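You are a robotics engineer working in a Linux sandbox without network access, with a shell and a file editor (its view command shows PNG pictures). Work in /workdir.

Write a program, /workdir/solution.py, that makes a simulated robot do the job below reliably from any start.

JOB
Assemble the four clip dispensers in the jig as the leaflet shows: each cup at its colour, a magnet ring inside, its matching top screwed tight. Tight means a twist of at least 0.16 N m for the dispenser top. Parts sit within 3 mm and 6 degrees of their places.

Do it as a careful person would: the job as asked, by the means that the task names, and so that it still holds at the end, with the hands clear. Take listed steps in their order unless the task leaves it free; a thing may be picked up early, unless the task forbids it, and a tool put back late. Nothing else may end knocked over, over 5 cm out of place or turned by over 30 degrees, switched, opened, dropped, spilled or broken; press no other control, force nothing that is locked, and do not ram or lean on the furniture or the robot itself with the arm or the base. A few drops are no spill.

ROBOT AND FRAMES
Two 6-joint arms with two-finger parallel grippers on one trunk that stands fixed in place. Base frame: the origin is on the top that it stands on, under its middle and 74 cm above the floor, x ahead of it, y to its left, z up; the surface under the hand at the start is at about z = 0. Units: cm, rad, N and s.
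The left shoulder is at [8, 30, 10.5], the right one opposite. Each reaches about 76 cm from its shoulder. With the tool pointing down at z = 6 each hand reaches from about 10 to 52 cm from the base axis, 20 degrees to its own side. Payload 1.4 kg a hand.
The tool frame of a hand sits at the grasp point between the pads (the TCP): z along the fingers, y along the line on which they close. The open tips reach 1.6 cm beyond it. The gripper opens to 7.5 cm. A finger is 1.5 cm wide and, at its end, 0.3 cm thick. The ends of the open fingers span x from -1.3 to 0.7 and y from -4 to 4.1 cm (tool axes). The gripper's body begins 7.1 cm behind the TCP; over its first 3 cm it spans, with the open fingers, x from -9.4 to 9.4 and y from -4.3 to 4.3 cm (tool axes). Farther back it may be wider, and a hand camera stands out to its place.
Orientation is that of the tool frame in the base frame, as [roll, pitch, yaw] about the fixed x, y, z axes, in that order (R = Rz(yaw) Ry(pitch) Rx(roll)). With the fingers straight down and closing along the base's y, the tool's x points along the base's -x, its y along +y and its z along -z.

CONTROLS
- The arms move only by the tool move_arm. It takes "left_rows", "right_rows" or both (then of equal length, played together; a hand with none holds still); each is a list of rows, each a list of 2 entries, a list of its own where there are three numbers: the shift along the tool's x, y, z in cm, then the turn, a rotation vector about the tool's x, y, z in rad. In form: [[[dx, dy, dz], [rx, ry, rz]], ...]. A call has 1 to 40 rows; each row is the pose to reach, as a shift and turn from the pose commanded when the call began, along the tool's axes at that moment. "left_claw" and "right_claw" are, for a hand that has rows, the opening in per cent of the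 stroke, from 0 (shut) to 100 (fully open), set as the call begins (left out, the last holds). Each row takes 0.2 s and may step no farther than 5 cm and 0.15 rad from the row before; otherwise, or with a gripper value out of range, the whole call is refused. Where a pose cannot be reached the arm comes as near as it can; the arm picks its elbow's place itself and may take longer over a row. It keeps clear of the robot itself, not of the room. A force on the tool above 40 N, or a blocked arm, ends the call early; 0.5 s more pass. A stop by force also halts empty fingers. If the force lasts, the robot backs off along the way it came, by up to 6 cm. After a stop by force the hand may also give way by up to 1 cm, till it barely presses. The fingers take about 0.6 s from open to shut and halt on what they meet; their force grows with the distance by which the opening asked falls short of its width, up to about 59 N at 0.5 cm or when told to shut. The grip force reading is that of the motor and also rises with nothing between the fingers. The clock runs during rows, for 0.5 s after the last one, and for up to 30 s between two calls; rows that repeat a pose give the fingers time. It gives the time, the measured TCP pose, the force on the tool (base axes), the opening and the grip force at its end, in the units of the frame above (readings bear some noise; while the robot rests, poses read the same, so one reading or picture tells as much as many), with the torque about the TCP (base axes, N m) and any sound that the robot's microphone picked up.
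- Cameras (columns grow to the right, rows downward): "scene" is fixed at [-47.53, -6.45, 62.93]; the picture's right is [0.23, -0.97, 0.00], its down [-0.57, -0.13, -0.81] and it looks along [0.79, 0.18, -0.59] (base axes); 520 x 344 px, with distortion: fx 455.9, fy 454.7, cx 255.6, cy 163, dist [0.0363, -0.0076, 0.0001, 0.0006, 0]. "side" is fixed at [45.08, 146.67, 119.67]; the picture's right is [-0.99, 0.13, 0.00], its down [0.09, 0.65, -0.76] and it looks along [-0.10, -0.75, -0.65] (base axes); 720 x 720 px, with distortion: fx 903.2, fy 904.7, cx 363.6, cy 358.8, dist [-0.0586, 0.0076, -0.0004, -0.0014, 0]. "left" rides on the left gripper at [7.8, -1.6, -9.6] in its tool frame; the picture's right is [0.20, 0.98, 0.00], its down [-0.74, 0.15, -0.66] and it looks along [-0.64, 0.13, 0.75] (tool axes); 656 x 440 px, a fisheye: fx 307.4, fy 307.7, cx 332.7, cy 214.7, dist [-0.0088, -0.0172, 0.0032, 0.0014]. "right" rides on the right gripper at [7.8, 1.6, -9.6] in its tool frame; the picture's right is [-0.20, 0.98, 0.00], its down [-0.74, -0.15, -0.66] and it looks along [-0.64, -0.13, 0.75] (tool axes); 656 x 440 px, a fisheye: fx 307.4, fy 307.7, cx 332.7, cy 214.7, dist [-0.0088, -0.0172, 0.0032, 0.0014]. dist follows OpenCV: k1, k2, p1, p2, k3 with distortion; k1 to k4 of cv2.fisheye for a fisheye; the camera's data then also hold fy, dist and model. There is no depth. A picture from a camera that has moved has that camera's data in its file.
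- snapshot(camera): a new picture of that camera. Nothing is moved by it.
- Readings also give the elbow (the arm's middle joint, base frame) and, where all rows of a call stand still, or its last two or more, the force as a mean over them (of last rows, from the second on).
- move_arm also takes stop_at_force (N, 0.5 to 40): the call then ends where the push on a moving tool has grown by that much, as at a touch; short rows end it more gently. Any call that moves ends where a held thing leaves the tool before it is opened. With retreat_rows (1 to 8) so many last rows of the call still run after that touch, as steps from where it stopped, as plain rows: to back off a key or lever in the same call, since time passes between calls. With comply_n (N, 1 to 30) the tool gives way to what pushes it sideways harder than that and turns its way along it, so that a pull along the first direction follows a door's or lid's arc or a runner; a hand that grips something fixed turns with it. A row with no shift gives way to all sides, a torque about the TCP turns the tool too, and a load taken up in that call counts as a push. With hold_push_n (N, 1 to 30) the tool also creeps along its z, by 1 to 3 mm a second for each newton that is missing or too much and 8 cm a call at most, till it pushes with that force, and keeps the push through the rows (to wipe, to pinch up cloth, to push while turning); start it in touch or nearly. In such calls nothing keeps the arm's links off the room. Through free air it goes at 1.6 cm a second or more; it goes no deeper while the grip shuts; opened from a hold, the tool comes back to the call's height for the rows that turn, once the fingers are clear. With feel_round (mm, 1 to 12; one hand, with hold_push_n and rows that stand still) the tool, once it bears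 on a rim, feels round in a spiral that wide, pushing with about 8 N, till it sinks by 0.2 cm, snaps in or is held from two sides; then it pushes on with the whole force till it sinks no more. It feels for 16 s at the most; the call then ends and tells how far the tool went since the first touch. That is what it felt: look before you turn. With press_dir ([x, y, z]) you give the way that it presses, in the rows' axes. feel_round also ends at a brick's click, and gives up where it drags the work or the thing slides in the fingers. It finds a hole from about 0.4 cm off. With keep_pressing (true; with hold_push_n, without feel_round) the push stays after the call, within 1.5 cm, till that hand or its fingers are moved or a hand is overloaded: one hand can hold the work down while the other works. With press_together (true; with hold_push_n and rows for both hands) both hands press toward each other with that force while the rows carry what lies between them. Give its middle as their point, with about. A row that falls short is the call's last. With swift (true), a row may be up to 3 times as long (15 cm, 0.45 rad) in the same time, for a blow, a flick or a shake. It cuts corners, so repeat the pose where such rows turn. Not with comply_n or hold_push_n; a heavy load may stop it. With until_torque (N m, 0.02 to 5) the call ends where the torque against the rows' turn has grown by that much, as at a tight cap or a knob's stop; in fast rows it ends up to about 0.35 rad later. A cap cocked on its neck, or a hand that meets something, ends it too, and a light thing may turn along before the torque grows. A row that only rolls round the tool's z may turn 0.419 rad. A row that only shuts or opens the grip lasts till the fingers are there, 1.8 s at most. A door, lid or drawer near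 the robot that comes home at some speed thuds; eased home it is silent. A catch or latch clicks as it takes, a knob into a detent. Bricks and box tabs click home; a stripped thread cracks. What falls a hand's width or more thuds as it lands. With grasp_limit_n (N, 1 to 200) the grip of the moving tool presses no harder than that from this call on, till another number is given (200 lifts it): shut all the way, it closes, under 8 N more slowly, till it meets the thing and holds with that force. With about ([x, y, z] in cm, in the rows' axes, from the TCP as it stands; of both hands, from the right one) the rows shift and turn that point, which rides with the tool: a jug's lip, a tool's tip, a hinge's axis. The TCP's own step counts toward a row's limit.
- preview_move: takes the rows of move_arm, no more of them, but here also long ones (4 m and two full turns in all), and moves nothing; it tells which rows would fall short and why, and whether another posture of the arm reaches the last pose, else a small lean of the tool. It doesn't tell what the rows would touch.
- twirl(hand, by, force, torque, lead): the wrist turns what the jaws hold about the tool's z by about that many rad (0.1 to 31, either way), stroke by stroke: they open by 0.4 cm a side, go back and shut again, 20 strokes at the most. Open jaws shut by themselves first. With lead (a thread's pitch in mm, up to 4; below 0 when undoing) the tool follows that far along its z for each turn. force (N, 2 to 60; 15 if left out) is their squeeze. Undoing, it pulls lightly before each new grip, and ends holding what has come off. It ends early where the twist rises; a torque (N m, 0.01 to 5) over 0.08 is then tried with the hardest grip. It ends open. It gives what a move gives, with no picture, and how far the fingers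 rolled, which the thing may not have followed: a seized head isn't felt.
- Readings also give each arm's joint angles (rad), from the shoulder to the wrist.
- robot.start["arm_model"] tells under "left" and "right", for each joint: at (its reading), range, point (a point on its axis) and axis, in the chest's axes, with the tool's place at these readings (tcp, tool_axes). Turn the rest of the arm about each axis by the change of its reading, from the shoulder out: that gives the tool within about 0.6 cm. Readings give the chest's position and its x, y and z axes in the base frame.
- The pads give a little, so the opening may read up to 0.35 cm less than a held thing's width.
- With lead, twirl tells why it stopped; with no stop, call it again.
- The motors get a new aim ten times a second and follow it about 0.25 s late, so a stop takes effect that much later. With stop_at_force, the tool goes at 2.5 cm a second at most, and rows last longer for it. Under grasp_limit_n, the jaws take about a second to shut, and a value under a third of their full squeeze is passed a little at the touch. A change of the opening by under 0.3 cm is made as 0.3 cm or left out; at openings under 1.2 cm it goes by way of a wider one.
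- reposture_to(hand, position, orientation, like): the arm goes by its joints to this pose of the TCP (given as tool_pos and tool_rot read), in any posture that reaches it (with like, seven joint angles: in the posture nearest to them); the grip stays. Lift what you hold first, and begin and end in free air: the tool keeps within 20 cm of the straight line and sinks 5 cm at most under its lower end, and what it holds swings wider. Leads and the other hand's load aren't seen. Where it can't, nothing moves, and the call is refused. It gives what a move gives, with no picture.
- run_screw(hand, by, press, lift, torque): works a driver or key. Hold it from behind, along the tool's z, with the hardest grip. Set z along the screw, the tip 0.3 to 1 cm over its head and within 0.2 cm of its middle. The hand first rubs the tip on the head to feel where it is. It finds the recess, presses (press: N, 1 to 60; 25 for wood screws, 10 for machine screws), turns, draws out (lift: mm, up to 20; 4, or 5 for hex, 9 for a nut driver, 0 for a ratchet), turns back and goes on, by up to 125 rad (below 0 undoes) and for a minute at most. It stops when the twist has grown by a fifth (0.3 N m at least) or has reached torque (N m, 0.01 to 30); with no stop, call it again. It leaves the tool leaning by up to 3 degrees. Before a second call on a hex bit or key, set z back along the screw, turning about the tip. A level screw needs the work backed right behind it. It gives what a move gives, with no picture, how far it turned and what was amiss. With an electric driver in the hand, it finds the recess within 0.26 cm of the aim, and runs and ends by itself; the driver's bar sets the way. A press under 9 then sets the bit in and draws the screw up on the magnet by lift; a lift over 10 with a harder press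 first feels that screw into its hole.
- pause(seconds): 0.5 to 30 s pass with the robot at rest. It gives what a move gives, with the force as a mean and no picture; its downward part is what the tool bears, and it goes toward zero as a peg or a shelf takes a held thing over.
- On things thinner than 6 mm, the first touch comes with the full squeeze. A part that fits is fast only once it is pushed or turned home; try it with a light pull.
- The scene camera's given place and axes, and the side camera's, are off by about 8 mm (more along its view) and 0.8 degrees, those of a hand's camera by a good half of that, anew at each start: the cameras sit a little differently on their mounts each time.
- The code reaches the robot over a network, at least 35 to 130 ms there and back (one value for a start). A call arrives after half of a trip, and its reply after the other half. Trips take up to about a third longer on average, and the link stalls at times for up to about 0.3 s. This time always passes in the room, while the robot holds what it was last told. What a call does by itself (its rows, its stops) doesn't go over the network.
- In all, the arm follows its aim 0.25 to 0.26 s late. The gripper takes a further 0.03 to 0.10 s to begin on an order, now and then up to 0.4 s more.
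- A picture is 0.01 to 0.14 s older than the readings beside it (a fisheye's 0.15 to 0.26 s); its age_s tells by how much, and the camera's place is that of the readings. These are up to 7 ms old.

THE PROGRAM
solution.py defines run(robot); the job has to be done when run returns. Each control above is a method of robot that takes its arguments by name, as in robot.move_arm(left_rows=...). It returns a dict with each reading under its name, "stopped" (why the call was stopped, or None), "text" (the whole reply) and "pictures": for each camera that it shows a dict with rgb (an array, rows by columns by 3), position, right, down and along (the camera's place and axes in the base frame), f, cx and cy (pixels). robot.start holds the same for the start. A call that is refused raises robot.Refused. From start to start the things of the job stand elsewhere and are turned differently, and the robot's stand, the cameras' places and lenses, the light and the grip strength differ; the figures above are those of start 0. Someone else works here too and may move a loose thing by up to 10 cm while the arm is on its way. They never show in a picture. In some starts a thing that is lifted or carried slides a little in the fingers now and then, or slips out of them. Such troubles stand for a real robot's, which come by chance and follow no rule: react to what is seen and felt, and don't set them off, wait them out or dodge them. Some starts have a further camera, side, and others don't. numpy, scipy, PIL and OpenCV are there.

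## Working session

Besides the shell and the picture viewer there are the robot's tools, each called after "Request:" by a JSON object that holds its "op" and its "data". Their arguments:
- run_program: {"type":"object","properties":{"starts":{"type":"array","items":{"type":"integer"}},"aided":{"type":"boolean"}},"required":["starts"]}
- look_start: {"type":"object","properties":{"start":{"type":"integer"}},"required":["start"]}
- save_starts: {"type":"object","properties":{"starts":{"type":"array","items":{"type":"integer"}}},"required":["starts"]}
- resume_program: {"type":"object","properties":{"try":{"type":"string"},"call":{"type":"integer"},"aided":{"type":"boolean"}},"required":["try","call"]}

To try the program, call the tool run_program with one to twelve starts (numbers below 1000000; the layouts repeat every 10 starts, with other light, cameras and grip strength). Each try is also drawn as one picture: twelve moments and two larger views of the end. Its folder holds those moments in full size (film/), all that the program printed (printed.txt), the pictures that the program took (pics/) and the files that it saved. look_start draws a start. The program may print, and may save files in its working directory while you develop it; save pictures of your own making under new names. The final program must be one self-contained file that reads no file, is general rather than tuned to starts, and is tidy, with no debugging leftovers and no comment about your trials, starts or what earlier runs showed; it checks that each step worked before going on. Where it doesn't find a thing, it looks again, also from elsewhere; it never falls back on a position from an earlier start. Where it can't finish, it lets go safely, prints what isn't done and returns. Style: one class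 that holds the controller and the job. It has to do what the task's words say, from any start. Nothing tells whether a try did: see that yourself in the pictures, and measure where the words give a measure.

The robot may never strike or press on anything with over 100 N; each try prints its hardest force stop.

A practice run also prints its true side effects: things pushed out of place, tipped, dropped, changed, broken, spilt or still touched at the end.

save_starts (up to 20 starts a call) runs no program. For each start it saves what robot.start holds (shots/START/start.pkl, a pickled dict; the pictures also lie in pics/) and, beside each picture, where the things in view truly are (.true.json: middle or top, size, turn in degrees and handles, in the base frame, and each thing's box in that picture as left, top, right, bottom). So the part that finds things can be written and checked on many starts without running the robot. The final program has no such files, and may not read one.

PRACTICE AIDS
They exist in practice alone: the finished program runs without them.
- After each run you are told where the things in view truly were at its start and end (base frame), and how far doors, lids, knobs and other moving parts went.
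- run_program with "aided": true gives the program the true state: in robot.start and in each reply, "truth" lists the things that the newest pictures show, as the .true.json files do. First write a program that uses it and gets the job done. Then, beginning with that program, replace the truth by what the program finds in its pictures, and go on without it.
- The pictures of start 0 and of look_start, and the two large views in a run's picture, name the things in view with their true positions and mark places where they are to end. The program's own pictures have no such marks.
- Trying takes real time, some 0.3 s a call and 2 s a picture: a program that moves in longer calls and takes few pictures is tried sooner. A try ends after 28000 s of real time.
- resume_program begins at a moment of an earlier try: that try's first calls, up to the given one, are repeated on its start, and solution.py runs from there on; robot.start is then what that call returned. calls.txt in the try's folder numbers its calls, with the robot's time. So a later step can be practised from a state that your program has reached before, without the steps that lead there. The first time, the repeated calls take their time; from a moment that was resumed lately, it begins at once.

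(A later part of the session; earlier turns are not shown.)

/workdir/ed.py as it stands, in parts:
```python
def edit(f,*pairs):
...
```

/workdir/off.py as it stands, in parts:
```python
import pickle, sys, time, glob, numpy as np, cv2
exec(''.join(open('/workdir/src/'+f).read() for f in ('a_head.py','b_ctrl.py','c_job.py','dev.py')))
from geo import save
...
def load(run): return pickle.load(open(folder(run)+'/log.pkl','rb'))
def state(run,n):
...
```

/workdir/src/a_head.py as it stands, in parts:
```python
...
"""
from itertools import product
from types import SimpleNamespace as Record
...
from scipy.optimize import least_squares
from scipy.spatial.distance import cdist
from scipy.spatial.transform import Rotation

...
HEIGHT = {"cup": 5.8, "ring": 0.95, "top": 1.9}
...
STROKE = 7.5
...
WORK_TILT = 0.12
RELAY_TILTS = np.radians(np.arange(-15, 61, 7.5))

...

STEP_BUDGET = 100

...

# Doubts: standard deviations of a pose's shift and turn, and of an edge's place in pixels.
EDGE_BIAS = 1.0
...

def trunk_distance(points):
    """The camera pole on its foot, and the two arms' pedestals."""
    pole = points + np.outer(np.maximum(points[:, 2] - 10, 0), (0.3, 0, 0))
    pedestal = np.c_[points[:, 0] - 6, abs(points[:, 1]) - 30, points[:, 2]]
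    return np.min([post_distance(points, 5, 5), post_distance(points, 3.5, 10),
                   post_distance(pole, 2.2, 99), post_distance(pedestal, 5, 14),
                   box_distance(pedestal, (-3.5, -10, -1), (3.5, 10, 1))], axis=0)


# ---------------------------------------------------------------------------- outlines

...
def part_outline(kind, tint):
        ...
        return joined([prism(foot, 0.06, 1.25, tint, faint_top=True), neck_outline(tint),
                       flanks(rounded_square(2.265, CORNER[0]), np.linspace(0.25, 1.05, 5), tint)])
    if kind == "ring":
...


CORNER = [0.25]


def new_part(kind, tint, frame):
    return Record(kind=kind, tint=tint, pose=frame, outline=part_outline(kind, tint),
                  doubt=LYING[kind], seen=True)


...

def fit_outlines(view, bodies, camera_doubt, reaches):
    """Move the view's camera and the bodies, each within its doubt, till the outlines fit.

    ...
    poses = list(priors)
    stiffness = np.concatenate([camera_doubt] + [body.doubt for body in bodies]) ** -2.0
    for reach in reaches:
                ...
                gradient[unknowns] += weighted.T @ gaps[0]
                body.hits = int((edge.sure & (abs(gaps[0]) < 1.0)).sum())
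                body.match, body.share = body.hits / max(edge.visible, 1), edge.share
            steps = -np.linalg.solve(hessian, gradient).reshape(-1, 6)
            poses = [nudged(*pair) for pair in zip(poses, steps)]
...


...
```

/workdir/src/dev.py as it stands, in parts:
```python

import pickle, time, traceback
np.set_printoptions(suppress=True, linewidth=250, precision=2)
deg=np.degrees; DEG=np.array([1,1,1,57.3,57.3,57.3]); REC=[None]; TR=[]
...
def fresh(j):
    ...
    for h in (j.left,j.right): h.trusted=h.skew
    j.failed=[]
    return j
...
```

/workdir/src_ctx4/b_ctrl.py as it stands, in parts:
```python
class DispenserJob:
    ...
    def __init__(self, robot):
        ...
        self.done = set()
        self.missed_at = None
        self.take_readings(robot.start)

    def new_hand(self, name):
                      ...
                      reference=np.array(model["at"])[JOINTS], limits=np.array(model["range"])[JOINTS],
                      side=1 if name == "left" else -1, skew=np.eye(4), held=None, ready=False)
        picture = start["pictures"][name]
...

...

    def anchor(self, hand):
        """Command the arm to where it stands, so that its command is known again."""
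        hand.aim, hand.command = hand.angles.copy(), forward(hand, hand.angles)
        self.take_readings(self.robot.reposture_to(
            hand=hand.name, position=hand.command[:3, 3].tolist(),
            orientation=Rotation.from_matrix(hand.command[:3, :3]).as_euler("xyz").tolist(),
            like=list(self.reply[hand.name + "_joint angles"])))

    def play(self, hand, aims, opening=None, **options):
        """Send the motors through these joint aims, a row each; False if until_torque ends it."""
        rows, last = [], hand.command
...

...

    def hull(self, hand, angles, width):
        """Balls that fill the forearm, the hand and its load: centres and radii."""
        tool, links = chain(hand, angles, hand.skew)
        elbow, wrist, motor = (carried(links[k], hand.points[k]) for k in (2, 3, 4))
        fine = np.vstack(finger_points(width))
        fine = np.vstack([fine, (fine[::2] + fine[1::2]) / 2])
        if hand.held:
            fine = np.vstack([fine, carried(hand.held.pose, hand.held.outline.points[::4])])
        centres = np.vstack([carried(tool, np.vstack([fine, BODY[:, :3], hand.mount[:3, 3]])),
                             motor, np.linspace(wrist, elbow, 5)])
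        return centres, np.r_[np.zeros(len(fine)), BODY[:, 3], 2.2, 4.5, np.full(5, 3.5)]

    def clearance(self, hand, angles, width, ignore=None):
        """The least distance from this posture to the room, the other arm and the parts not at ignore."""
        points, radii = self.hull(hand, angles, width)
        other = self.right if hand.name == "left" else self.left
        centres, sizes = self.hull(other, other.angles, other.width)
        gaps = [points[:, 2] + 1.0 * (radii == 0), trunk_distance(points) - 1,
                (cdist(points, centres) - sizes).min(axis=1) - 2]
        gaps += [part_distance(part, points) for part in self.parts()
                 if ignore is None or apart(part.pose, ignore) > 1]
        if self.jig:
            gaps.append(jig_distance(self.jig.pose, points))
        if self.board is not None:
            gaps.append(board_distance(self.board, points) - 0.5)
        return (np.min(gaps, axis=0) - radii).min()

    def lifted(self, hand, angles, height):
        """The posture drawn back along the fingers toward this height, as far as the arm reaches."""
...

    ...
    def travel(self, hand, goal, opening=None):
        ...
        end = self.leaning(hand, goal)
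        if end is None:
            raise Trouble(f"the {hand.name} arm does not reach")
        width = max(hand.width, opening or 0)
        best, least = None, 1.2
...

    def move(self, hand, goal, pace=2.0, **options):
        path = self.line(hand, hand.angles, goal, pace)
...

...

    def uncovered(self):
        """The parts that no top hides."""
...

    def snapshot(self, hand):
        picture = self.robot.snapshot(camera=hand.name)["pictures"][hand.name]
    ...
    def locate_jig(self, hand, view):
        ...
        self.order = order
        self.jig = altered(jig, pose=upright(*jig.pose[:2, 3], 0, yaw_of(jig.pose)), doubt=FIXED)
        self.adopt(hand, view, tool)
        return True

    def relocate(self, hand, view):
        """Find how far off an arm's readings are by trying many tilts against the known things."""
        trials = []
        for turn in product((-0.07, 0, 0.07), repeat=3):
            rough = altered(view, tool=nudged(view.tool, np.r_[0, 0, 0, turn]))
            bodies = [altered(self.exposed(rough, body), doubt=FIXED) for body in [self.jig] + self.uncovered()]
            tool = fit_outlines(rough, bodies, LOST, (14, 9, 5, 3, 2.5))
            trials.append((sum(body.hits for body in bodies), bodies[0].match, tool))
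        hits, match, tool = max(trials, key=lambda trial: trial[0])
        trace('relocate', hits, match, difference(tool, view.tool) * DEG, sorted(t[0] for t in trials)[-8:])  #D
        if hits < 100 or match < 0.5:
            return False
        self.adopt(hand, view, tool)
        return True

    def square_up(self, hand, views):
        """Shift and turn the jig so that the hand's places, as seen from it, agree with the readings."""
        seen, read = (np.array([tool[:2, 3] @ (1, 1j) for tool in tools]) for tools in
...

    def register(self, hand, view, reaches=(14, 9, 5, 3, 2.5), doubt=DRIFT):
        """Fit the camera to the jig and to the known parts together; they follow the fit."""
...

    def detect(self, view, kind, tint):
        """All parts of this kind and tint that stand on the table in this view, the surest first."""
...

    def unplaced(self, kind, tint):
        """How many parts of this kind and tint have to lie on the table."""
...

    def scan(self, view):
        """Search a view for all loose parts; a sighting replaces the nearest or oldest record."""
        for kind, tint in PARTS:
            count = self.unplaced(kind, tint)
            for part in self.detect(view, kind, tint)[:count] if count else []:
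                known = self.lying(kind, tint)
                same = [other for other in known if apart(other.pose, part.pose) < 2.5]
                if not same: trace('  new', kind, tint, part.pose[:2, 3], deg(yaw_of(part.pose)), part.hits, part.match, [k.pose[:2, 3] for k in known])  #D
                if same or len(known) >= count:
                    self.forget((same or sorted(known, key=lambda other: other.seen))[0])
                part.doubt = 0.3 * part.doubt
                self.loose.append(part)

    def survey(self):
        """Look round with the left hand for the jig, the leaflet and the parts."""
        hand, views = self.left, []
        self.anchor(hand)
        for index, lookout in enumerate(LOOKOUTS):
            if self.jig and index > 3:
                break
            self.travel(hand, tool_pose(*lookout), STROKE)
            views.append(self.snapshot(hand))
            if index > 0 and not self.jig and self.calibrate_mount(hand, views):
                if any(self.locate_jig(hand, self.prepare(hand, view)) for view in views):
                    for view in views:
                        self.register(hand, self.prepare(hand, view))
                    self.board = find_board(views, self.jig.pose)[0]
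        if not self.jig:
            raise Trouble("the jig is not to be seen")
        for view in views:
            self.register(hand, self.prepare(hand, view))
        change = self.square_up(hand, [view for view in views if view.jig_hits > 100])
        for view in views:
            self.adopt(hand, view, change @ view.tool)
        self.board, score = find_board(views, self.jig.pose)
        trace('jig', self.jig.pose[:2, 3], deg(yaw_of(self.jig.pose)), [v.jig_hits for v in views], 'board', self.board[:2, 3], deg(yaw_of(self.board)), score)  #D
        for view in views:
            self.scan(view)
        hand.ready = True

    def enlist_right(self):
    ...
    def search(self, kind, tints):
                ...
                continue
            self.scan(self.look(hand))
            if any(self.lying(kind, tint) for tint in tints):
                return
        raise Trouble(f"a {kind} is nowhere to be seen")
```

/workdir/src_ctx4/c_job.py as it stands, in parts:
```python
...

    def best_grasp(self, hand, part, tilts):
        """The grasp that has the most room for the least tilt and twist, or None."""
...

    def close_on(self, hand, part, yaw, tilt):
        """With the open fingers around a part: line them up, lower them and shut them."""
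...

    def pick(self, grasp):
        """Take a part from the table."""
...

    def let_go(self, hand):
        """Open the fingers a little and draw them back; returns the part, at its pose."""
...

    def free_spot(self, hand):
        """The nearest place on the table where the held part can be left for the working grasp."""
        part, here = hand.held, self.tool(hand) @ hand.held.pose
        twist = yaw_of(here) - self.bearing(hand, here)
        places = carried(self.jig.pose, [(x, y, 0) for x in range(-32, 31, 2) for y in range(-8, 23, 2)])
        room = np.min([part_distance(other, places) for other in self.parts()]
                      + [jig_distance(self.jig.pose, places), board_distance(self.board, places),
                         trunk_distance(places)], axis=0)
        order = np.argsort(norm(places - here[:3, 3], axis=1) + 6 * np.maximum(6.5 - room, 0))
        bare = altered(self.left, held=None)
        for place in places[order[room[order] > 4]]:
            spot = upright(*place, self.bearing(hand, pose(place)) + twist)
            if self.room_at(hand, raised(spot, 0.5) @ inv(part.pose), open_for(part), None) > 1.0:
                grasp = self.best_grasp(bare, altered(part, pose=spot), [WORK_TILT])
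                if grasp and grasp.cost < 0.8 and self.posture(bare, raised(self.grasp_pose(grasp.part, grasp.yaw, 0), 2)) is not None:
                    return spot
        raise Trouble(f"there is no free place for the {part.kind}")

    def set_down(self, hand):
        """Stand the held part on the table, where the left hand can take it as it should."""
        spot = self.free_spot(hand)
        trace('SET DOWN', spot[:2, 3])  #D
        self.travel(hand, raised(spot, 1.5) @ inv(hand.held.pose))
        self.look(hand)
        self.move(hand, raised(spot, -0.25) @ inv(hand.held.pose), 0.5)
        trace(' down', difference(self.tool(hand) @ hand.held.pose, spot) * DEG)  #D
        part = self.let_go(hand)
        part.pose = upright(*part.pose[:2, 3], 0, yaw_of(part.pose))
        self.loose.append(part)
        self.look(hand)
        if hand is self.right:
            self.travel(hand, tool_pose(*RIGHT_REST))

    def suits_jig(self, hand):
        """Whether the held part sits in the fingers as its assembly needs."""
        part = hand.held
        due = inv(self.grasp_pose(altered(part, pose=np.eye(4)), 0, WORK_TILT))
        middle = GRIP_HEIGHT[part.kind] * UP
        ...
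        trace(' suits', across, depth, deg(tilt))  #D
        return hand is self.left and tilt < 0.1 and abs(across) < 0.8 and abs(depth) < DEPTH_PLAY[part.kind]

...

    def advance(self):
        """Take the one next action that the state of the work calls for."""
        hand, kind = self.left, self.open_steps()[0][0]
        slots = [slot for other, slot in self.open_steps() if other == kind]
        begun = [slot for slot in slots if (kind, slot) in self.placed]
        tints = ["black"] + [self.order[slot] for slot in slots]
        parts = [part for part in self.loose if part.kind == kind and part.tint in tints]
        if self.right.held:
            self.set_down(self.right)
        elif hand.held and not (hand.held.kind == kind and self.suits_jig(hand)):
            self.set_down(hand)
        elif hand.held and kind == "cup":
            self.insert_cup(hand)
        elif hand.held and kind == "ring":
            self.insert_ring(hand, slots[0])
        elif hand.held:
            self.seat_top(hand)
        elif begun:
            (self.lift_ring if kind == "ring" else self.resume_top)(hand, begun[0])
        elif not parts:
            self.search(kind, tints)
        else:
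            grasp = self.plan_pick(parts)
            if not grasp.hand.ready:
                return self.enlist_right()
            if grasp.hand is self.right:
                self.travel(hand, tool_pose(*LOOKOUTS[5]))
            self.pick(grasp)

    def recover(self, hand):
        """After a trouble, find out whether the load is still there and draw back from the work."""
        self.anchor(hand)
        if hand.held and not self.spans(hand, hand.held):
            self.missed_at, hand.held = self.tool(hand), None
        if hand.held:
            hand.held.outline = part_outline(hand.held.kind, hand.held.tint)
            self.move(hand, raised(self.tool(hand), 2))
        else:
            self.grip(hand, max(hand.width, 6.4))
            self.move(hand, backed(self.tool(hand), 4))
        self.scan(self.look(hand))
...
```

```bash
cd /workdir && cat > t42.py <<'E'
from t30 import *
import re, collections
D=[]
for s in (0,1): D+=pickle.load(open(f'runs/020_start{s}/prev.pkl','rb'))
j=world(0)
R=[]
for name,a,g,t,n,txt in D:
    h=getattr(j,name); pts,rad=j.hull(h,a,7.5)
    pole = pts + np.outer(np.maximum(pts[:, 2] - 10, 0), (0.3, 0, 0)); ped=np.c_[pts[:, 0] - 6, abs(pts[:, 1]) - 30, pts[:, 2]]
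    d=np.array([post_distance(pts,5,5),post_distance(pts,3.5,10),post_distance(pole,2.2,99),post_distance(ped,5,14),box_distance(ped,(-3.5,-10,-1),(3.5,10,1))])-rad
    k,i=np.unravel_index(d.argmin(),d.shape)
    res='ok' if 'every' in txt else 'body' if "robot's body" in txt and 'joint' not in txt else 'x'
    own=h.side*pts[i,1]>0
    R.append((('pole' if k<3 else 'own' if own else 'other'),int(k),'fine' if rad[i]==0 else 'body',d.min(),res,name,a,g))
for key in sorted({r[:3] for r in R}):
    ok=np.array([r[3] for r in R if r[:3]==key and r[4]=='ok']); bad=np.array([r[3] for r in R if r[:3]==key and r[4]=='body'])
    e=np.arange(-1,7); print(key,' '.join(f'{x}:{a}/{b}' for x,a,b in zip(e,np.histogram(ok,e)[0],np.histogram(bad,e)[0])))
E
python3 t42.py
```

```text
('other', 3, 'body') -1:0/0 0:0/0 1:4/0 2:3/3 3:3/0 4:5/0 5:9/0
('other', 3, 'fine') -1:0/0 0:0/0 1:0/0 2:0/0 3:4/0 4:2/0 5:0/0
('other', 4, 'body') -1:0/0 0:0/0 1:0/0 2:0/0 3:0/0 4:1/0 5:0/0
('other', 4, 'fine') -1:0/0 0:0/5 1:0/7 2:3/2 3:7/0 4:6/0 5:5/0
('own', 3, 'body') -1:0/0 0:8/14 1:12/4 2:25/1 3:37/0 4:29/0 5:18/0
('own', 3, 'fine') -1:0/4 0:0/13 1:3/14 2:17/5 3:17/3 4:23/0 5:10/0
('own', 4, 'body') -1:0/0 0:0/0 1:0/0 2:0/0 3:0/0 4:1/0 5:1/0
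('own', 4, 'fine') -1:0/0 0:0/10 1:4/13 2:12/5 3:12/0 4:10/0 5:7/0
('pole', 0, 'body') -1:0/0 0:0/0 1:4/0 2:6/0 3:7/0 4:11/0 5:4/0
('pole', 0, 'fine') -1:0/2 0:5/4 1:22/0 2:30/1 3:22/0 4:19/0 5:8/0
('pole', 1, 'body') -1:0/0 0:11/4 1:27/0 2:29/2 3:23/0 4:32/0 5:16/0
('pole', 1, 'fine') -1:0/2 0:6/4 1:11/3 2:22/1 3:7/0 4:8/0 5:6/0
('pole', 2, 'body') -1:0/0 0:7/2 1:5/2 2:7/2 3:11/0 4:5/0 5:1/0
('pole', 2, 'fine') -1:0/1 0:0/1 1:3/1 2:0/0 3:1/0 4:1/0 5:0/0
```

```bash
cd /workdir
python3 - <<'E'
from ed import edit
edit('a_head.py',
'rounded_square(2.265, CORNER[0])','rounded_square(2.265, 0.15)',
'CORNER = [0.25]\n\n\n','',
'RELAY_TILTS = np.radians(np.arange(-15, 61, 7.5))','''# A part that cannot be taken so is first taken some other way and relayed to a better place.
RELAY_TILTS = WORK_TILT + 0.13 * np.arange(-3, 8)
RELAY_COST = 2.5''',
('STEP_BUDGET = 100','# Doubts:'),'''# The job is given up after so many actions that complete no step.
PATIENCE = 24

# Places to look from and to rest at, as (position, yaw, tilt).
LOOKOUTS = {"left": (((31, 19, 17), -0.5, 0.12), ((40, 26, 14), -0.6, 0.12), ((21, 7, 15), -1.1, 0.1),
                     ((42, 33, 16), 0.1, 0.3), ((20, 22, 16), -0.6, 0.1), ((28, 34, 16), 0.2, 0.1),
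                     ((54, 32, 14), 0, 0.5), ((14, 12, 14), -1.4, 0), ((44, 42, 14), 0.5, 0.4),
                     ((50, 22, 14), -0.1, 0.4), ((24, 38, 14), 0.9, 0)),
            "right": (((24, -24, 15), 0.2, 0), ((15, -12, 16), 1.2, 0), ((20, -2, 16), 0.4, 0.1),
                      ((22, -10, 15), 0.5, 0.1), ((20, 4, 16), 0.2, 0.1))}
RESTS = {"left": ((28, 36, 16), 0.2, 0.1), "right": ((25, -36, 15), -0.2, 0)}

''',
('def trunk_distance','# -----'),'''def trunk_distance(points):
    """The camera pole on its foot and the arms' pedestals, with the margins that the robot keeps."""
    pole = points + np.outer(np.maximum(points[:, 2] - 10, 0), (0.3, 0, 0))
    pedestal = np.c_[points[:, 0] - 6, abs(points[:, 1]) - 30, points[:, 2]]
    return np.min([post_distance(points, 6.2, 6.2), post_distance(points, 4.7, 11),
                   post_distance(pole, 3.4, 99), post_distance(pedestal, 5, 14) - 2.4,
                   box_distance(pedestal, (-3.5, -10, -1), (3.5, 10, 1)) - 2.6], axis=0)


''',
'doubt=LYING[kind], seen=True)','doubt=LYING[kind], seen=True, trust=1.0)',
('def fit_outlines','    stiffness ='),'''def fit_outlines(view, bodies, camera_doubt, reaches, expected=None):
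    """Move the view's camera and the bodies, each within its doubt, till the outlines fit.

    A doubt holds six standard deviations (shift and turn, base axes); the camera's are about
    the TCP, and about the expected tool pose if one is given. Blur may bloat or shrink each
    outline as a whole, which is left out of the fit. Sets each body's pose, its numbers of
    visible and of fitting edge samples, and their shares; returns the tool's pose.
    """
    poses = [view.tool] + [body.pose for body in bodies]
    priors = poses if expected is None else [expected] + poses[1:]
''',
'''                body.hits = int((edge.sure & (abs(gaps[0]) < 1.0)).sum())
                body.match, body.share = body.hits / max(edge.visible, 1), edge.share
''','''                body.hits = int((edge.sure & (abs(gaps[0]) < np.maximum(0.06 * norm(slope, axis=1), 1))).sum())
                body.match, body.share, body.visible = body.hits / max(edge.visible, 1), edge.share, edge.visible
''')
edit('b_ctrl.py',
'''        self.missed_at = None
''','''        self.tried = []
        self.missed_at = None
''',
'skew=np.eye(4), held=None, ready=False)','skew=np.eye(4), trusted=np.eye(4),\n                      held=None, ready=False)',
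('    def anchor(','    def play('),'''    def anchor(self, hand):
        """Command the arm to where it stands, so that its command is known again."""
        hand.aim, hand.command = hand.angles.copy(), forward(hand, hand.angles)
        with suppress(self.robot.Refused):
            self.take_readings(self.robot.reposture_to(
                hand=hand.name, position=hand.command[:3, 3].tolist(),
                orientation=Rotation.from_matrix(hand.command[:3, :3]).as_euler("xyz").tolist(),
                like=list(self.reply[hand.name + "_joint angles"])))

''',
('    def hull(','    def lifted('),'''    def hull(self, hand, angles, width):
        """Balls that fill the arm, the hand and its load: centres and radii."""
        tool, links = chain(hand, angles, hand.skew)
        elbow, wrist, motor = (carried(links[k], hand.points[k]) for k in (2, 3, 4))
        fine = np.vstack(finger_points(width))
        fine = np.vstack([fine, (fine[::2] + fine[1::2]) / 2])
        if hand.held:
            fine = np.vstack([fine, carried(hand.held.pose, hand.held.outline.points[::4])])
        centres = np.vstack([carried(tool, np.vstack([fine, BODY[:, :3], hand.mount[:3, 3]])),
                             motor, np.linspace(wrist, elbow, 5)])
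        return centres, np.r_[np.zeros(len(fine)), BODY[:, 3], 2.2, 4.5, np.full(5, 3.5)]

    def clearance(self, hand, angles, width, ignore=None):
        """The least distance from this posture to the room and to the parts that are not at ignore."""
        points, radii = self.hull(hand, angles, width)
        gaps = [points[:, 2] + 1.0 * (radii == 0), trunk_distance(points)]
        gaps += [part_distance(part, points) for part in self.parts()
                 if ignore is None or apart(part.pose, ignore) > 1]
        if self.jig:
            gaps.append(jig_distance(self.jig.pose, points))
        if self.board is not None:
            gaps.append(board_distance(self.board, points) - 0.5)
        return (np.min(gaps, axis=0) - radii).min()

''',
'''    def move(self, hand, goal, pace=2.0''','''    def park(self, hand):
        """Take an arm to its rest, where it is out of the other's way."""
        rest = tool_pose(*RESTS[hand.name])
        if apart(self.tool(hand), rest) > 4:
            self.travel(hand, rest, STROKE)

    def make_way_for(self, hand):
        self.park(self.right if hand is self.left else self.left)

    def move(self, hand, goal, pace=2.0''',
('    def relocate(','    def square_up('),'''    def relocate(self, hand, view):
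        """Find how far off an arm's readings are by trying many tilts against the known things."""
        trials = []
        for turn in product((-0.07, 0, 0.07), repeat=3):
            rough = altered(view, tool=nudged(view.tool, np.r_[0, 0, 0, turn]))
            bodies = [self.exposed(rough, body) for body in [self.jig] + self.nearby(view)]
            tool = fit_outlines(rough, bodies, LOST, (14, 9, 5, 3, 2.5))
            trials.append((sum(body.hits for body in bodies), bodies[0], tool))
        _, jig, tool = max(trials, key=lambda trial: trial[0])
        trace('relocate', jig.hits, jig.match, difference(tool, view.tool) * DEG, sorted(t[0] for t in trials)[-8:])  #D
        if jig.hits < 60 or jig.match < 0.5:
            return False
        self.adopt(hand, view, tool)
        hand.trusted = hand.skew
        return True

''',
('    def uncovered(','    def snapshot('),'''    def nearby(self, view):
        """The parts near the camera that no top hides."""
        camera = (view.tool @ view.mount)[:3, 3]
        parts = self.loose + [part for (kind, slot), part in self.placed.items()
                              if kind == "top" or ("top", slot) not in self.placed]
        return [part for part in parts if norm(part.pose[:3, 3] - camera) < 30]

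''',
'''        self.jig = altered(jig, pose=upright(*jig.pose[:2, 3], 0, yaw_of(jig.pose)), doubt=FIXED)
        self.adopt(hand, view, tool)
''','''        self.jig = altered(jig, pose=upright(*jig.pose[:2, 3], 0, yaw_of(jig.pose)), doubt=FIXED)
        self.adopt(hand, view, tool)
        hand.trusted = hand.skew
''',
('    def register(','    def detect('),'''    def register(self, hand, view):
        """Fit the camera to the jig and to the known parts together; they follow the fit.

        Only a good view of the jig changes what the next fit expects, so errors do not add up.
        """
        parts = self.nearby(view)
        jig, *trials = (self.exposed(view, body) for body in [self.jig] + parts)
        expected = forward(hand, view.angles, hand.trusted)
        self.adopt(hand, view, fit_outlines(view, [jig] + trials, DRIFT, (14, 9, 5, 3, 2.5), expected))
        view.jig = jig
        if jig.hits > 80 and jig.match > 0.6:
            hand.trusted = hand.skew
        for part in self.parts():
            part.seen = False
        for part, trial in zip(parts, trials):
            part.seen = trial.match > 0.45 and trial.hits > 14
            part.stat = f"{trial.hits}/{trial.match:.2f}"  #D
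            if trial.share > 0.3 and trial.visible > 20:
                part.trust = trial.match
            if trial.share > 0.3 and part.seen:
                part.pose = trial.pose

    def watch_load(self, hand, view):
        """Measure how the held part sits in the fingers, and mask it for the other fits."""
        load, trials = hand.held, []
        if not self.spans(hand, load):
            raise Trouble(f"the {load.kind} has left the fingers")
        for slide in np.arange(0, 3, 0.6):
            trials.append(altered(load, pose=pose(-slide * view.tool[2, :3] * (1, 0, 1)) @ load.pose, doubt=IN_HAND))
            fit_outlines(altered(view, tool=np.eye(4)), trials[-1:], FIXED, (16, 10, 6, 4, 2.5, 2.5))
            if trials[-1].match > 0.65:
                break
        best = max(trials, key=lambda trial: trial.hits)
        trace('  load', best.hits, best.match, difference(best.pose, load.pose) * DEG, len(trials))  #D
        load.seen = best.match > 0.35
        if load.seen:
            # Distance is poorly seen, so it may change only as much as the part has moved in the picture.
            step, ray = (best.pose[:3, 3] - start[:3, 3] for start in (load.pose, hand.mount))
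            ray /= norm(ray)
            limit = 1.5 * max(norm(np.cross(step, ray)) - 0.05, 0)
            load.pose = pose(ray * (np.clip(step @ ray, -limit, limit) - step @ ray)) @ best.pose
        view.hidden = covered(view.hidden, view.picture, view.mount, [carried(load.pose, load.outline.points)])

    def look(self, hand):
        view = self.prepare(hand, self.snapshot(hand))
        if hand.held:
            self.watch_load(hand, view)
        before = view.tool  #D
        self.register(hand, view)
        trace('  look', f'{view.jig.hits}/{view.jig.match:.2f}', " ".join([p.kind[0] + p.tint[0] + p.stat for p in self.parts() if p.seen][:3]), difference(view.tool, before) * DEG)  #D
        if hand.held: trace('     held', hand.held.pose[:3, 3], vs_truth(self, view.tool @ hand.held.pose, hand.held.kind))  #D
        return view

''',
('    def detect(','    def unplaced('),'''    def in_sight(self, view, point):
        """Whether nothing known stands between the camera and a part around this point."""
        line = np.linspace(point, (view.tool @ view.mount)[:3, 3], 50)
        gaps = [board_distance(self.board, line) - 0.5, jig_distance(self.jig.pose, line)]
        return np.min(gaps + [part_distance(part, line) for part in self.parts()
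                              if apart(part.pose, pose(point)) > 2.5]) > 0

    def detect(self, view, kind, tint):
        """All parts of this kind and tint that stand on the table in this view, the surest first."""
        camera = view.tool @ view.mount
        found = []
        for x, y in candidates(view, kind, tint, camera[:2, 3] + 12 * camera[:2, 2], 26):
            if jig_distance(self.jig.pose, [(x, y, 0)]) < 0 or not self.in_sight(view, (x, y, HEIGHT[kind])):
                continue
            trials = [new_part(kind, tint, upright(x, y, 0, yaw))
                      for yaw in (np.arange(4) * np.pi / 8 if kind == "cup" else [0])]
            for trial in trials:
                fit_outlines(view, [trial], FIXED, (5, 3, 2.5))
            best = max(trials, key=lambda trial: trial.hits)
            if best.match > 0.55 and best.share > 0.5 and best.hits > 20:
                found.append(altered(best, trust=best.match, doubt=0.3 * best.doubt))
        found.sort(key=lambda part: -part.hits)
        return [part for index, part in enumerate(found)
                if all(apart(part.pose, other.pose) > 2.5 for other in found[:index])]

''',
('    def scan(',None),'''    def scan(self, view):
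        """Search a view for loose parts. A part at a new place replaces the least trusted record."""
        for kind, tint in PARTS:
            count = self.unplaced(kind, tint)
            for part in self.detect(view, kind, tint)[:count] if count else []:
                known = self.lying(kind, tint)
                same = [other for other in known if apart(other.pose, part.pose) < 2.5]
                if not same: trace('  new', kind, tint, part.pose[:2, 3], deg(yaw_of(part.pose)), part.hits, part.match, [(k.pose[:2, 3].round().tolist(), round(k.trust, 2)) for k in known if len(known) >= count])  #D
                if same or len(known) >= count:
                    old = min(same or known, key=lambda other: other.trust + other.seen)
                    if part.trust < old.trust - 0.1 and (old.seen or not same):
                        continue
                    self.forget(old)
                self.loose.append(part)

    def survey(self):
        """Look round with the left hand for the jig, the leaflet and the parts."""
        hand, views = self.left, []
        self.anchor(hand)
        for index, lookout in enumerate(LOOKOUTS["left"]):
            if self.jig and index > 3:
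                break
            self.travel(hand, tool_pose(*lookout), STROKE)
            views.append(self.snapshot(hand))
            if index > 0 and not self.jig and self.calibrate_mount(hand, views):
                if any(self.locate_jig(hand, self.prepare(hand, view)) for view in views):
                    for view in views:
                        self.register(hand, self.prepare(hand, view))
                    self.board = find_board(views, self.jig.pose)[0]
        if not self.jig:
            raise Trouble("the jig is not to be seen")
        for view in views:
            self.register(hand, self.prepare(hand, view))
        change = self.square_up(hand, [view for view in views if view.jig.hits > 100])
        for view in sorted(views, key=lambda view: view.jig.hits):
            self.adopt(hand, view, change @ view.tool)
        self.board, score = find_board(views, self.jig.pose)
        trace('jig', self.jig.pose[:2, 3], deg(yaw_of(self.jig.pose)), [v.jig.hits for v in views], 'board', self.board[:2, 3], deg(yaw_of(self.board)), score)  #D
        for view in views:
            self.scan(view)
        hand.trusted, hand.ready = hand.skew, True

    def enlist_right(self):
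        """Calibrate the right hand against the jig, and look at its side of the table."""
        hand, views = self.right, []
        self.make_way_for(hand)
        for lookout in LOOKOUTS["right"]:
            self.travel(hand, tool_pose(*lookout), STROKE)
            views.append(self.snapshot(hand))
            if len(views) > 2 and self.calibrate_mount(hand, views):
                hand.ready = self.relocate(hand, self.prepare(hand, views[-1]))
            if hand.ready:
                for view in reversed(views):
                    self.register(hand, self.prepare(hand, view))
                    self.scan(view)
                return

    def search(self, kind, tints):
        """Look round till a loose part of this kind is seen, first where one went missing."""
        places = [(hand, tool_pose(*lookout)) for hand in (self.left, self.right) if hand.ready
                  for lookout in LOOKOUTS[hand.name]]
        if self.missed_at is not None:
            hand = self.right if self.right.ready and self.missed_at[1, 3] < -8 else self.left
            places.sort(key=lambda place: apart(place[1] @ pose((-5, 0, 0)), self.missed_at))
            places[:0] = [(hand, tool_pose(carried(upright(*self.missed_at[:2, 3], 13, yaw), (-6, 0, 0)), yaw))
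                          for yaw in self.bearing(hand, self.missed_at) + np.array([0, -0.9, 0.9])]
        for hand, place in places:
            with suppress(Trouble):
                self.make_way_for(hand)
                self.travel(hand, place, STROKE)
                self.scan(self.look(hand))
            if any(self.lying(kind, tint) for tint in tints):
                return
        raise Trouble(f"a {kind} is nowhere to be seen")
''',
'''        if end is None:
            raise Trouble(f"the {hand.name} arm does not reach")
        width =''','''        if end is None or self.clearance(hand, end, hand.width) < -0.5:
            raise Trouble(f"the {hand.name} arm does not reach")
        width =''')
edit('a_head.py','from itertools import product','from contextlib import suppress\nfrom itertools import product',
'from scipy.spatial.distance import cdist\n','')
edit('dev.py','j.failed=[]','j.tried=[]','import pickle, time, traceback','import pickle, time, traceback\nfrom scipy.spatial.distance import cdist')
edit('c_job.py',
('    def best_grasp(','    def close_on('),'''    def grasps(self, hand, part, tilts):
        """Ways to take a part, each with a cost for its tilt and twist, a relay and like ones that failed."""
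        bearing = self.bearing(hand, part.pose)
        twists = np.radians(np.arange(-105, 106, 15))
        if part.kind == "cup":
            twists = wrapped(yaw_of(part.pose) - bearing, np.pi / 2) + np.radians([-90, 0, 90])
        for twist, tilt in product(twists, tilts):
            tool = self.grasp_pose(part, bearing + twist, tilt)
            gaps = [difference(tool, other) for name, other in self.tried if name == hand.name]
            cost = (3 * abs(tilt - WORK_TILT) + 0.5 * abs(twist)
                    + RELAY_COST * (hand.name == "right" or tilt != WORK_TILT)
                    + sum(np.exp(-(norm(gap[:3]) / 3) ** 2 - (norm(gap[3:]) / 0.4) ** 2) for gap in gaps))
            yield Record(hand=hand, part=part, tool=tool, yaw=bearing + twist, tilt=tilt, cost=cost)

    def best_grasp(self, hands, parts, tilts):
        """The grasp that has the most room at the least cost, or None."""
        best = None
        for grasp in sorted((grasp for pair in product(hands, parts) for grasp in self.grasps(*pair, tilts)),
                            key=lambda grasp: grasp.cost):
            if best and best.cost <= grasp.cost:
                break
            grasp.room = self.room_at(grasp.hand, grasp.tool, open_for(grasp.part), grasp.part.pose)
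            grasp.cost += 4 * max(1.2 - grasp.room, 0)
            if grasp.room > 0.2 and not (best and best.cost <= grasp.cost):
                best = grasp
        return best

''',
('    def pick(','    def let_go('),'''    def pick(self, parts):
        """Take that one of these parts from the table which is easiest to take."""
        grasp = self.best_grasp([hand for hand in (self.left, self.right) if hand.ready], parts, RELAY_TILTS)
        if grasp is None:
            self.missed_at = parts[0].pose
            self.forget(parts[0])
            raise Trouble(f"no {parts[0].kind} can be reached")
        hand, part, yaw, tilt = grasp.hand, grasp.part, grasp.yaw, grasp.tilt
        trace('PICK', hand.name, part.kind, part.tint, part.pose[:2, 3], 'yaw', deg(grasp.yaw), 'tilt', deg(grasp.tilt), 'room', grasp.room, 'cost', grasp.cost)  #D
        self.missed_at = part.pose
        self.tried.append((hand.name, grasp.tool))
        self.make_way_for(hand)
        self.travel(hand, backed(grasp.tool, 5), open_for(part))
        self.scan(self.look(hand))
        found = [other for other in self.lying(part.kind, part.tint) if other.seen and apart(other.pose, part.pose) < 2]
        if not found:
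            self.forget(part)
            raise Trouble(f"the {part.kind} is no longer where it was")
        part = found[0]
        goal = self.grasp_pose(part, yaw, tilt)
        if self.room_at(hand, goal, open_for(part), part.pose) < min(grasp.room, 0.8) - 0.4:
            raise Trouble(f"something is in the way of the {part.kind}")
        self.move(hand, self.hover(hand, goal, 0.8))
        self.close_on(hand, part, yaw, tilt)
        self.take_up(hand, part)
        self.tried.clear()

''',
('    def free_spot(','    def suits_jig('),'''    def free_spot(self, hand):
        """A near place on the table where the held part can be left for the working grasp."""
        part, here = hand.held, self.tool(hand) @ hand.held.pose
        places = carried(self.jig.pose, [(x, y, 0) for x in range(-32, 31, 2) for y in range(-8, 23, 2)])
        room = np.min([part_distance(other, places) for other in self.parts()]
                      + [jig_distance(self.jig.pose, places), board_distance(self.board, places),
                         trunk_distance(places)], axis=0)
        handy = abs(norm(places[:, :2] - self.left.points[0, :2], axis=1) - 31) < 11
        order = np.argsort(norm(places - here[:3, 3], axis=1) + 6 * np.maximum(6.5 - room, 0))
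        best, least = None, np.inf
        for place, twist in product(places[order[((room > 3.5) & handy)[order]]],
                                    (0, wrapped(yaw_of(here) - self.bearing(hand, here)))):
            spot = upright(*place, self.bearing(hand, pose(place)) + twist)
            gap = self.room_at(hand, raised(spot, 0.5) @ inv(part.pose), open_for(part), None)
            if gap > 0 and 4 * (1 - gap) < least:
                grasp = self.best_grasp([altered(self.left, held=None)], [altered(part, pose=spot)], [WORK_TILT])
                if grasp and grasp.cost + 4 * max(1 - gap, 0) < least:
                    best, least = spot, grasp.cost + 4 * max(1 - gap, 0)
            if least < 0.8:
                break
        if best is None:
            raise Trouble(f"there is no free place for the {part.kind}")
        return best

    def set_down(self, hand):
        """Stand the held part on the table, where the left hand can take it as it should."""
        spot = self.free_spot(hand)
        trace('SET DOWN', spot[:2, 3], deg(yaw_of(spot)))  #D
        self.travel(hand, raised(spot, 1.5) @ inv(hand.held.pose))
        self.look(hand)
        self.move(hand, raised(spot, -0.25) @ inv(hand.held.pose), 0.5)
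        trace(' down', difference(self.tool(hand) @ hand.held.pose, spot) * DEG)  #D
        part = self.let_go(hand)
        self.loose.append(new_part(part.kind, part.tint, upright(*part.pose[:2, 3], 0, yaw_of(part.pose))))
        self.look(hand)

''',
'return hand is self.left and tilt < 0.1 and abs(across) < 0.8 and abs(depth) < DEPTH_PLAY[part.kind]',
'return (hand is self.left and part.seen and tilt < 0.1\n                and abs(across) < 0.8 and abs(depth) < DEPTH_PLAY[part.kind])',
'''            self.look(hand)
            return raised(entry(), -0.1) @ inv(hand.held.pose)
''','''            self.look(hand)
            if not self.suits_jig(hand):
                raise Trouble(f"the {hand.held.kind} has slid in the fingers")
            return raised(entry(), -0.1) @ inv(hand.held.pose)
''',
('    def advance(',None),'''    def advance(self):
        """Take the one next action that the state of the work calls for."""
        hand, kind = self.left, self.open_steps()[0][0]
        slots = [slot for other, slot in self.open_steps() if other == kind]
        begun = [slot for slot in slots if (kind, slot) in self.placed]
        tints = ["black"] + [self.order[slot] for slot in slots]
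        parts = [part for part in self.loose if part.kind == kind and part.tint in tints]
        if self.right.held:
            self.set_down(self.right)
        elif hand.held and not (hand.held.kind == kind and self.suits_jig(hand)):
            self.set_down(hand)
        elif hand.held and kind == "cup":
            self.insert_cup(hand)
        elif hand.held and kind == "ring":
            self.insert_ring(hand, slots[0])
        elif hand.held:
            self.seat_top(hand)
        elif begun:
            self.make_way_for(hand)
            (self.lift_ring if kind == "ring" else self.resume_top)(hand, begun[0])
        elif parts:
            self.pick(parts)
        else:
            self.search(kind, tints)

    def recover(self, hand):
        """After a trouble, find out whether the load is still there and draw back from the work."""
        self.anchor(hand)
        if hand.held and not self.spans(hand, hand.held):
            self.missed_at, hand.held = self.tool(hand), None
        if hand.held:
            hand.held.outline = part_outline(hand.held.kind, hand.held.tint)
            away = raised(self.tool(hand), 2)
        else:
            self.grip(hand, max(hand.width, 6.4))
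            away = backed(self.tool(hand), 4)
        if self.tool(hand)[2, 3] < 6 or self.clearance(hand, hand.angles, hand.width) < 1.5:
            self.move(hand, away)
            self.anchor(hand)
        self.scan(self.look(hand))

    def attempt(self, action):
        """Run an action; if it fails, bring each arm that is at work into a known state."""
        try:
            action()
        except (Trouble, self.robot.Refused) as trouble:
            trace('TROUBLE', trouble)  #D
            self.trouble = trouble
            for hand in (self.right, self.left):
                if hand.ready and not self.resting(hand):
                    with suppress(Trouble, self.robot.Refused):
                        self.recover(hand)

    def work(self):
        patience = PATIENCE
        while self.open_steps() and patience:
            mark(self)  #D
            count = len(self.done)
            self.attempt(self.advance)
            patience = PATIENCE if len(self.done) > count else patience - 1

    def leave(self):
        """Put down whatever is still held and take both hands clear."""
        for hand in (self.right, self.left):
            for _ in range(3):
                if hand.held:
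                    self.attempt(lambda: self.set_down(hand))
            self.attempt(lambda: self.park(hand))

    def run(self):
        for hand in (self.left, self.right):
            self.anchor(hand)
        self.attempt(self.survey)
        if self.left.ready:
            self.attempt(self.enlist_right)
            self.work()
        self.leave()
        trace('END', self.open_steps())  #D
        if self.open_steps():
            print(f"Stopped because {self.trouble}. Not done:",
                  ", ".join(f"the {self.order[slot]} dispenser's {kind}" for kind, slot in self.open_steps()))
        else:
            print("All four dispensers are assembled.")
''')
edit('b_ctrl.py',
'''        hand, views = self.left, []
        self.anchor(hand)
''','''        hand, views = self.left, []
''',
'''        self.missed_at = None
''','''        self.missed_at = None
        self.trouble = "no step made progress"
''',
('    def park(','    def make_way_for('),'''    def resting(self, hand):
        return not hand.held and norm(self.tool(hand)[:3, 3] - RESTS[hand.name][0]) < 4

    def park(self, hand):
        """Take an arm to its rest, where it is out of the other's way."""
        if not self.resting(hand):
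            self.travel(hand, tool_pose(*RESTS[hand.name]), None if hand.held else STROKE)

''')
E
cat > t43.py <<'E'
from t30 import *
for s in range(10):
    j=world(s); out=[]; t0=time.time(); j.left.ready=j.right.ready=True
    for kind in ('cup','ring','top'):
        n=0
        while [p for p in j.loose if p.kind==kind]:
            P=[p for p in j.loose if p.kind==kind]; g=j.best_grasp([j.left,j.right],P,RELAY_TILTS)
            if g is None: out.append('FAIL'+str([p.pose[:2,3] for p in P])); j.loose=[p for p in j.loose if p.kind!=kind]; break
            j.forget(g.part)
            if g.cost>1.2:
                h=g.hand; h.angles=j.posture(h,g.tool); h.held=new_part(kind,'red',j.seat_in_hand(h,g.part)); t1=time.time()
                try: sp=j.free_spot(h)[:2,3].round()
                except Trouble: sp='NONE'
                h.held=None
                out.append(f'{kind[0]}{g.hand.name[0]}{g.part.pose[:2,3].round()} t{deg(g.tilt):.0f} w{deg(g.yaw-j.bearing(g.hand,g.part.pose)):.0f} r{g.room:.1f}>{sp}{time.time()-t1:.0f}s|'.replace('.]',']').replace('. ',' '))
            if kind=='cup': j.placed['cup',n]=new_part('cup','red',j.pocket(n)); n+=1
    print(s,''.join(out),round(time.time()-t0,1))
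E
python3 t43.py
```

```text
0 cl[55 44] t14 w18 r3.0>[47 40]0s|cl[58 16] t44 w71 r2.7>[47 34]0s|FAIL[array([  9.4, -17.6])] 1.6
1 cl[55 16] t14 w-41 r2.7>[47 34]0s|cl[64 37] t37 w19 r2.9>[47 37]0s|tr[ 25 -17] t7 w0 r1.4>[ 17 -10]0s| 0.5
2 cl[54 44] t14 w-45 r3.0>[47 40]0s|cl[64 27] t52 w-56 r1.1>[47 37]0s|tr[ 25 -22] t7 w0 r1.4>[ 17 -10]0s| 0.6
3 cl[55 30] t14 w26 r2.7>[47 34]0s|cl[57 44] t22 w18 r2.9>[47 40]0s|cl[71 23] t52 w-25 r1.1>[47 34]0s|tl[7 9] t7 w90 r0.7>[10  8]0s|tr[ 26 -19] t14 w0 r1.3>[ 17 -10]0s|tl[ 10 -17] t22 w-30 r0.4>[ 13 -11]0s| 2.3
4 cl[59 20] t22 w39 r2.9>[47 37]0s|tr[ 17 -21] t-1 w-45 r1.5>[ 13 -11]0s|tr[10  2] t-15 w-15 r1.2>[13  3]0s| 1.3
5 cl[56 42] t14 w-8 r3.0>[47 40]0s|cl[62 25] t29 w-38 r2.9>[47 40]0s|tr[ 28 -18] t14 w0 r1.3>[18 -8]0s| 0.5
6 cl[55 28] t14 w12 r3.0>[47 34]0s|cl[58 40] t22 w-7 r2.9>[47 40]0s|cl[65 32] t44 w-44 r2.7>[47 34]0s|tl[ 6 10] t7 w90 r0.7>[10  8]0s|tr[ 20 -26] t7 w-45 r1.4>[ 17 -10]0s| 0.8
7 cl[65 34] t37 w-13 r2.9>[47 34]0s| 0.5
8 cl[57 27] t14 w17 r2.6>[47 37]0s|cl[65 37] t37 w14 r2.9>[47 37]0s|tr[ 8 -7] t22 w45 r1.2>[10 -8]0s|tl[ 10 -18] t22 w-30 r0.4>[ 13 -11]0s| 2.7
9 cl[56 24] t14 w-23 r1.5>[47 34]0s|cl[63 36] t29 w24 r2.9>[47 37]0s|tr[ 18 -22] t7 w-45 r1.1>[ 13 -11]0s| 0.7
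```

```bash
cd /workdir && cat > src/exp8.py <<'E'
def run(robot):
    j=DispenserJob(robot); out=[]
    j.anchor(j.right); j.anchor(j.left); j.park(j.right)
    p=new_part('top','red',upright(9.4,-17.6,0))
    for w in (7.5,5.6):
      for h in (j.left,j.right):
        j.grip(h,w); j.grip(h,w)
        for tw,tilt in product(np.radians(np.arange(-105,106,15)),RELAY_TILTS):
            g=j.grasp_pose(p,j.bearing(h,p.pose)+tw,tilt); a=j.posture(h,g)
            if a is None: continue
            pts,rad=j.hull(h,a,w); t=(trunk_distance(pts)-rad).min()
            if t<-1.8: continue
            mid=j.leaning(h,tool_pose((24,h.side*12,16),np.clip(yaw_of(g),-1.3,1.3)))
            rows=[forward(h,mid)] if mid is not None else []
            rows+=[backed(g,4),g]
            steps=[inv(h.command)@r for r in rows]
            try: r=robot.preview_move(**{h.name+'_rows':[[s[:3,3].tolist(),Rotation.from_matrix(s[:3,:3]).as_rotvec().tolist()] for s in steps]}); txt=r['text']
            except robot.Refused as e: txt='REF '+str(e)
            out.append((h.name,a,g,t,w,txt,tw,tilt))
    pickle.dump(out,open('prev.pkl','wb'))
E
./mk exp8
```

```text
(no output)
```

Request:
{"op": "run_program", "data": {"starts": [0]}}

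```text
start 0: the program ran to its end; ended at 20 s after 96 calls; force stops 0; side effects: none; picture: runs/021_start0/film.png
truly, at the start (base frame, cm): dispenser cup middle [54.8, 43.9, 2.9], turned -146.0 degrees; magnet ring middle [33.9, 27.8, 0.5], turned -45.0 degrees; dispenser cup middle [57.8, 16.5, 2.9], turned -124.0 degrees; magnet ring middle [36.9, 21.8, 0.5], turned -67.0 degrees; dispenser cup middle [54.1, 28.0, 2.9], turned -101.0 degrees; magnet ring middle [32.5, 17.2, 0.5], turned -36.0 degrees; dispenser cup middle [51.4, 37.3, 2.9], turned -143.0 degrees; magnet ring middle [26.3, 11.0, 0.5], turned -23.0 degrees; dispenser top middle [9.4, -17.6, 1.0], turned -80.0 degrees; dispenser top middle [15.2, 11.4, 1.0], turned -75.0 degrees; dispenser top middle [13.4, -2.5, 1.0], turned -46.0 degrees; dispenser top middle [19.4, -7.2, 1.0], turned -23.0 degrees; leaflet middle [56.6, -8.8, 13.3], turned -136.0 degrees; postal box lid flap middle [55.8, 58.6, 0.2], turned to 0.0 degrees (shut 90.0, open 0.0); postal box left lid wing middle [69.4, 56.9, 0.2], turned to 0.0 degrees (shut 90.0, open 0.0); postal box lid middle [61.9, 64.7, 0.2], turned to 0.0 degrees (shut 90.0, open 0.0)
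truly, at the end (base frame, cm): dispenser cup middle [54.8, 43.9, 2.9], turned -146.0 degrees; magnet ring middle [33.9, 27.8, 0.5], turned -45.0 degrees; dispenser cup middle [57.8, 16.5, 2.9], turned -124.0 degrees; magnet ring middle [36.9, 21.8, 0.5], turned -67.0 degrees; dispenser cup middle [54.1, 28.0, 2.9], turned -101.0 degrees; magnet ring middle [32.5, 17.2, 0.5], turned -36.0 degrees; dispenser cup middle [51.4, 37.3, 2.9], turned -143.0 degrees; magnet ring middle [26.3, 11.0, 0.5], turned -23.0 degrees; dispenser top middle [9.4, -17.6, 1.0], turned -80.0 degrees; dispenser top middle [15.2, 11.4, 1.0], turned -75.0 degrees; dispenser top middle [13.4, -2.5, 1.0], turned -46.0 degrees; dispenser top middle [19.4, -7.2, 1.0], turned -23.0 degrees; postal box lid flap middle [55.8, 58.6, 0.2], turned to 0.0 degrees (shut 90.0, open 0.0); leaflet middle [56.6, -8.8, 13.3], turned -136.0 degrees; postal box left lid wing middle [69.4, 56.9, 0.2], turned to 0.0 degrees (shut 90.0, open 0.0); postal box lid middle [61.9, 64.7, 0.2], turned to 0.0 degrees (shut 90.0, open 0.0)
truly, parts that move: postal box lid flap turns from 90 (shut) to 0 (open) degrees: 0 at the start, 0 to 0 on the way, 0 at the end; postal box left lid wing turns from 90 (shut) to 0 (open) degrees: 0 at the start, 0 to 0 on the way, 0 at the end; postal box lid turns from 90 (shut) to 0 (open) degrees: 0 at the start, 0 to 0 on the way, 0 at the end
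 travel right [ 25. -36.  15.] 7 short -6.09 zmax 15.00
```

```bash
cd /workdir && python3 - <<'E'
import pickle,re,numpy as np
D=pickle.load(open('runs/021_start0/prev.pkl','rb'))
for w in (7.5,5.6):
  for name in ('left','right'):
    print(w,name)
    for tw in sorted({d[6] for d in D if d[0]==name and d[4]==w}):
        print('  ',round(np.degrees(tw)),' '.join(f"t{np.degrees(d[7]):.0f}:{d[3]:.1f}"+('OK' if 'every' in d[5] else '/'+re.search(r'short by ([\d.]+)',d[5]).group(1)+('' if 'body' in d[5] else '*')) for d in D if d[0]==name and d[4]==w and d[6]==tw))
E
```

```text
7.5 left
   -60 t22:-1.1/2.1* t29:-1.1/1.0 t37:-1.2OK t44:-1.2OK t52:-1.2OK t59:-1.2OK
   -45 t22:-0.5/1.5* t29:-0.3OK t37:-0.3OK t44:-0.3OK t52:-0.3OK t59:-0.3OK
   -30 t14:-1.4/2.0* t22:0.1OK t29:0.4OK t37:0.4OK t44:0.4OK t52:0.4OK t59:0.4OK
   -15 t14:-1.2/1.8 t22:-0.1/0.9 t29:-0.1OK t37:-0.2OK t44:-0.2OK t52:-0.2OK t59:-0.2OK
   0 t22:-1.1/2.4 t29:-1.1/1.5 t37:-1.2/0.8 t44:-1.2/2.3 t52:-1.2/0.8 t59:-1.2OK
7.5 right
   -45 t-15:-1.6OK t-8:-1.6OK t-1:-1.5OK t7:-1.5/0.3 t14:-1.6/0.9 t22:-1.7/1.6
   -30 t-15:-0.7OK t-8:-0.7OK t-1:-1.0OK t7:-1.4OK t14:-1.6OK
   -15 t-15:-0.7OK
   0 t-15:-1.6/0.6
5.6 left
   -60 t22:-1.6/1.3 t29:-1.7/0.6 t37:-1.7OK t44:-1.7OK t52:-1.7OK t59:-1.7OK
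   -45 t22:-1.0/1.4* t29:-1.0OK t37:-1.0OK t44:-1.0OK t52:-1.0OK t59:-1.0OK
   -30 t14:-1.4/2.2* t22:-0.4OK t29:-0.4OK t37:-0.4OK t44:-0.4OK t52:-0.4OK t59:-0.4OK
   -15 t14:-1.2/2.0 t22:-0.3/1.1 t29:-0.3OK t37:-0.3OK t44:-0.4OK t52:-0.4OK t59:-0.4OK
   0 t22:-1.0/2.3 t29:-1.1/1.5 t37:-1.1/0.6 t44:-1.1/2.3 t52:-1.1/0.8 t59:-1.1OK
   15 t22:-1.8/3.5
5.6 right
   -30 t-15:-1.4OK t-8:-1.3OK t-1:-1.3OK t7:-1.4OK t14:-1.6/0.3
   -15 t-15:-0.7OK
   0 t-15:-1.6/0.6
```

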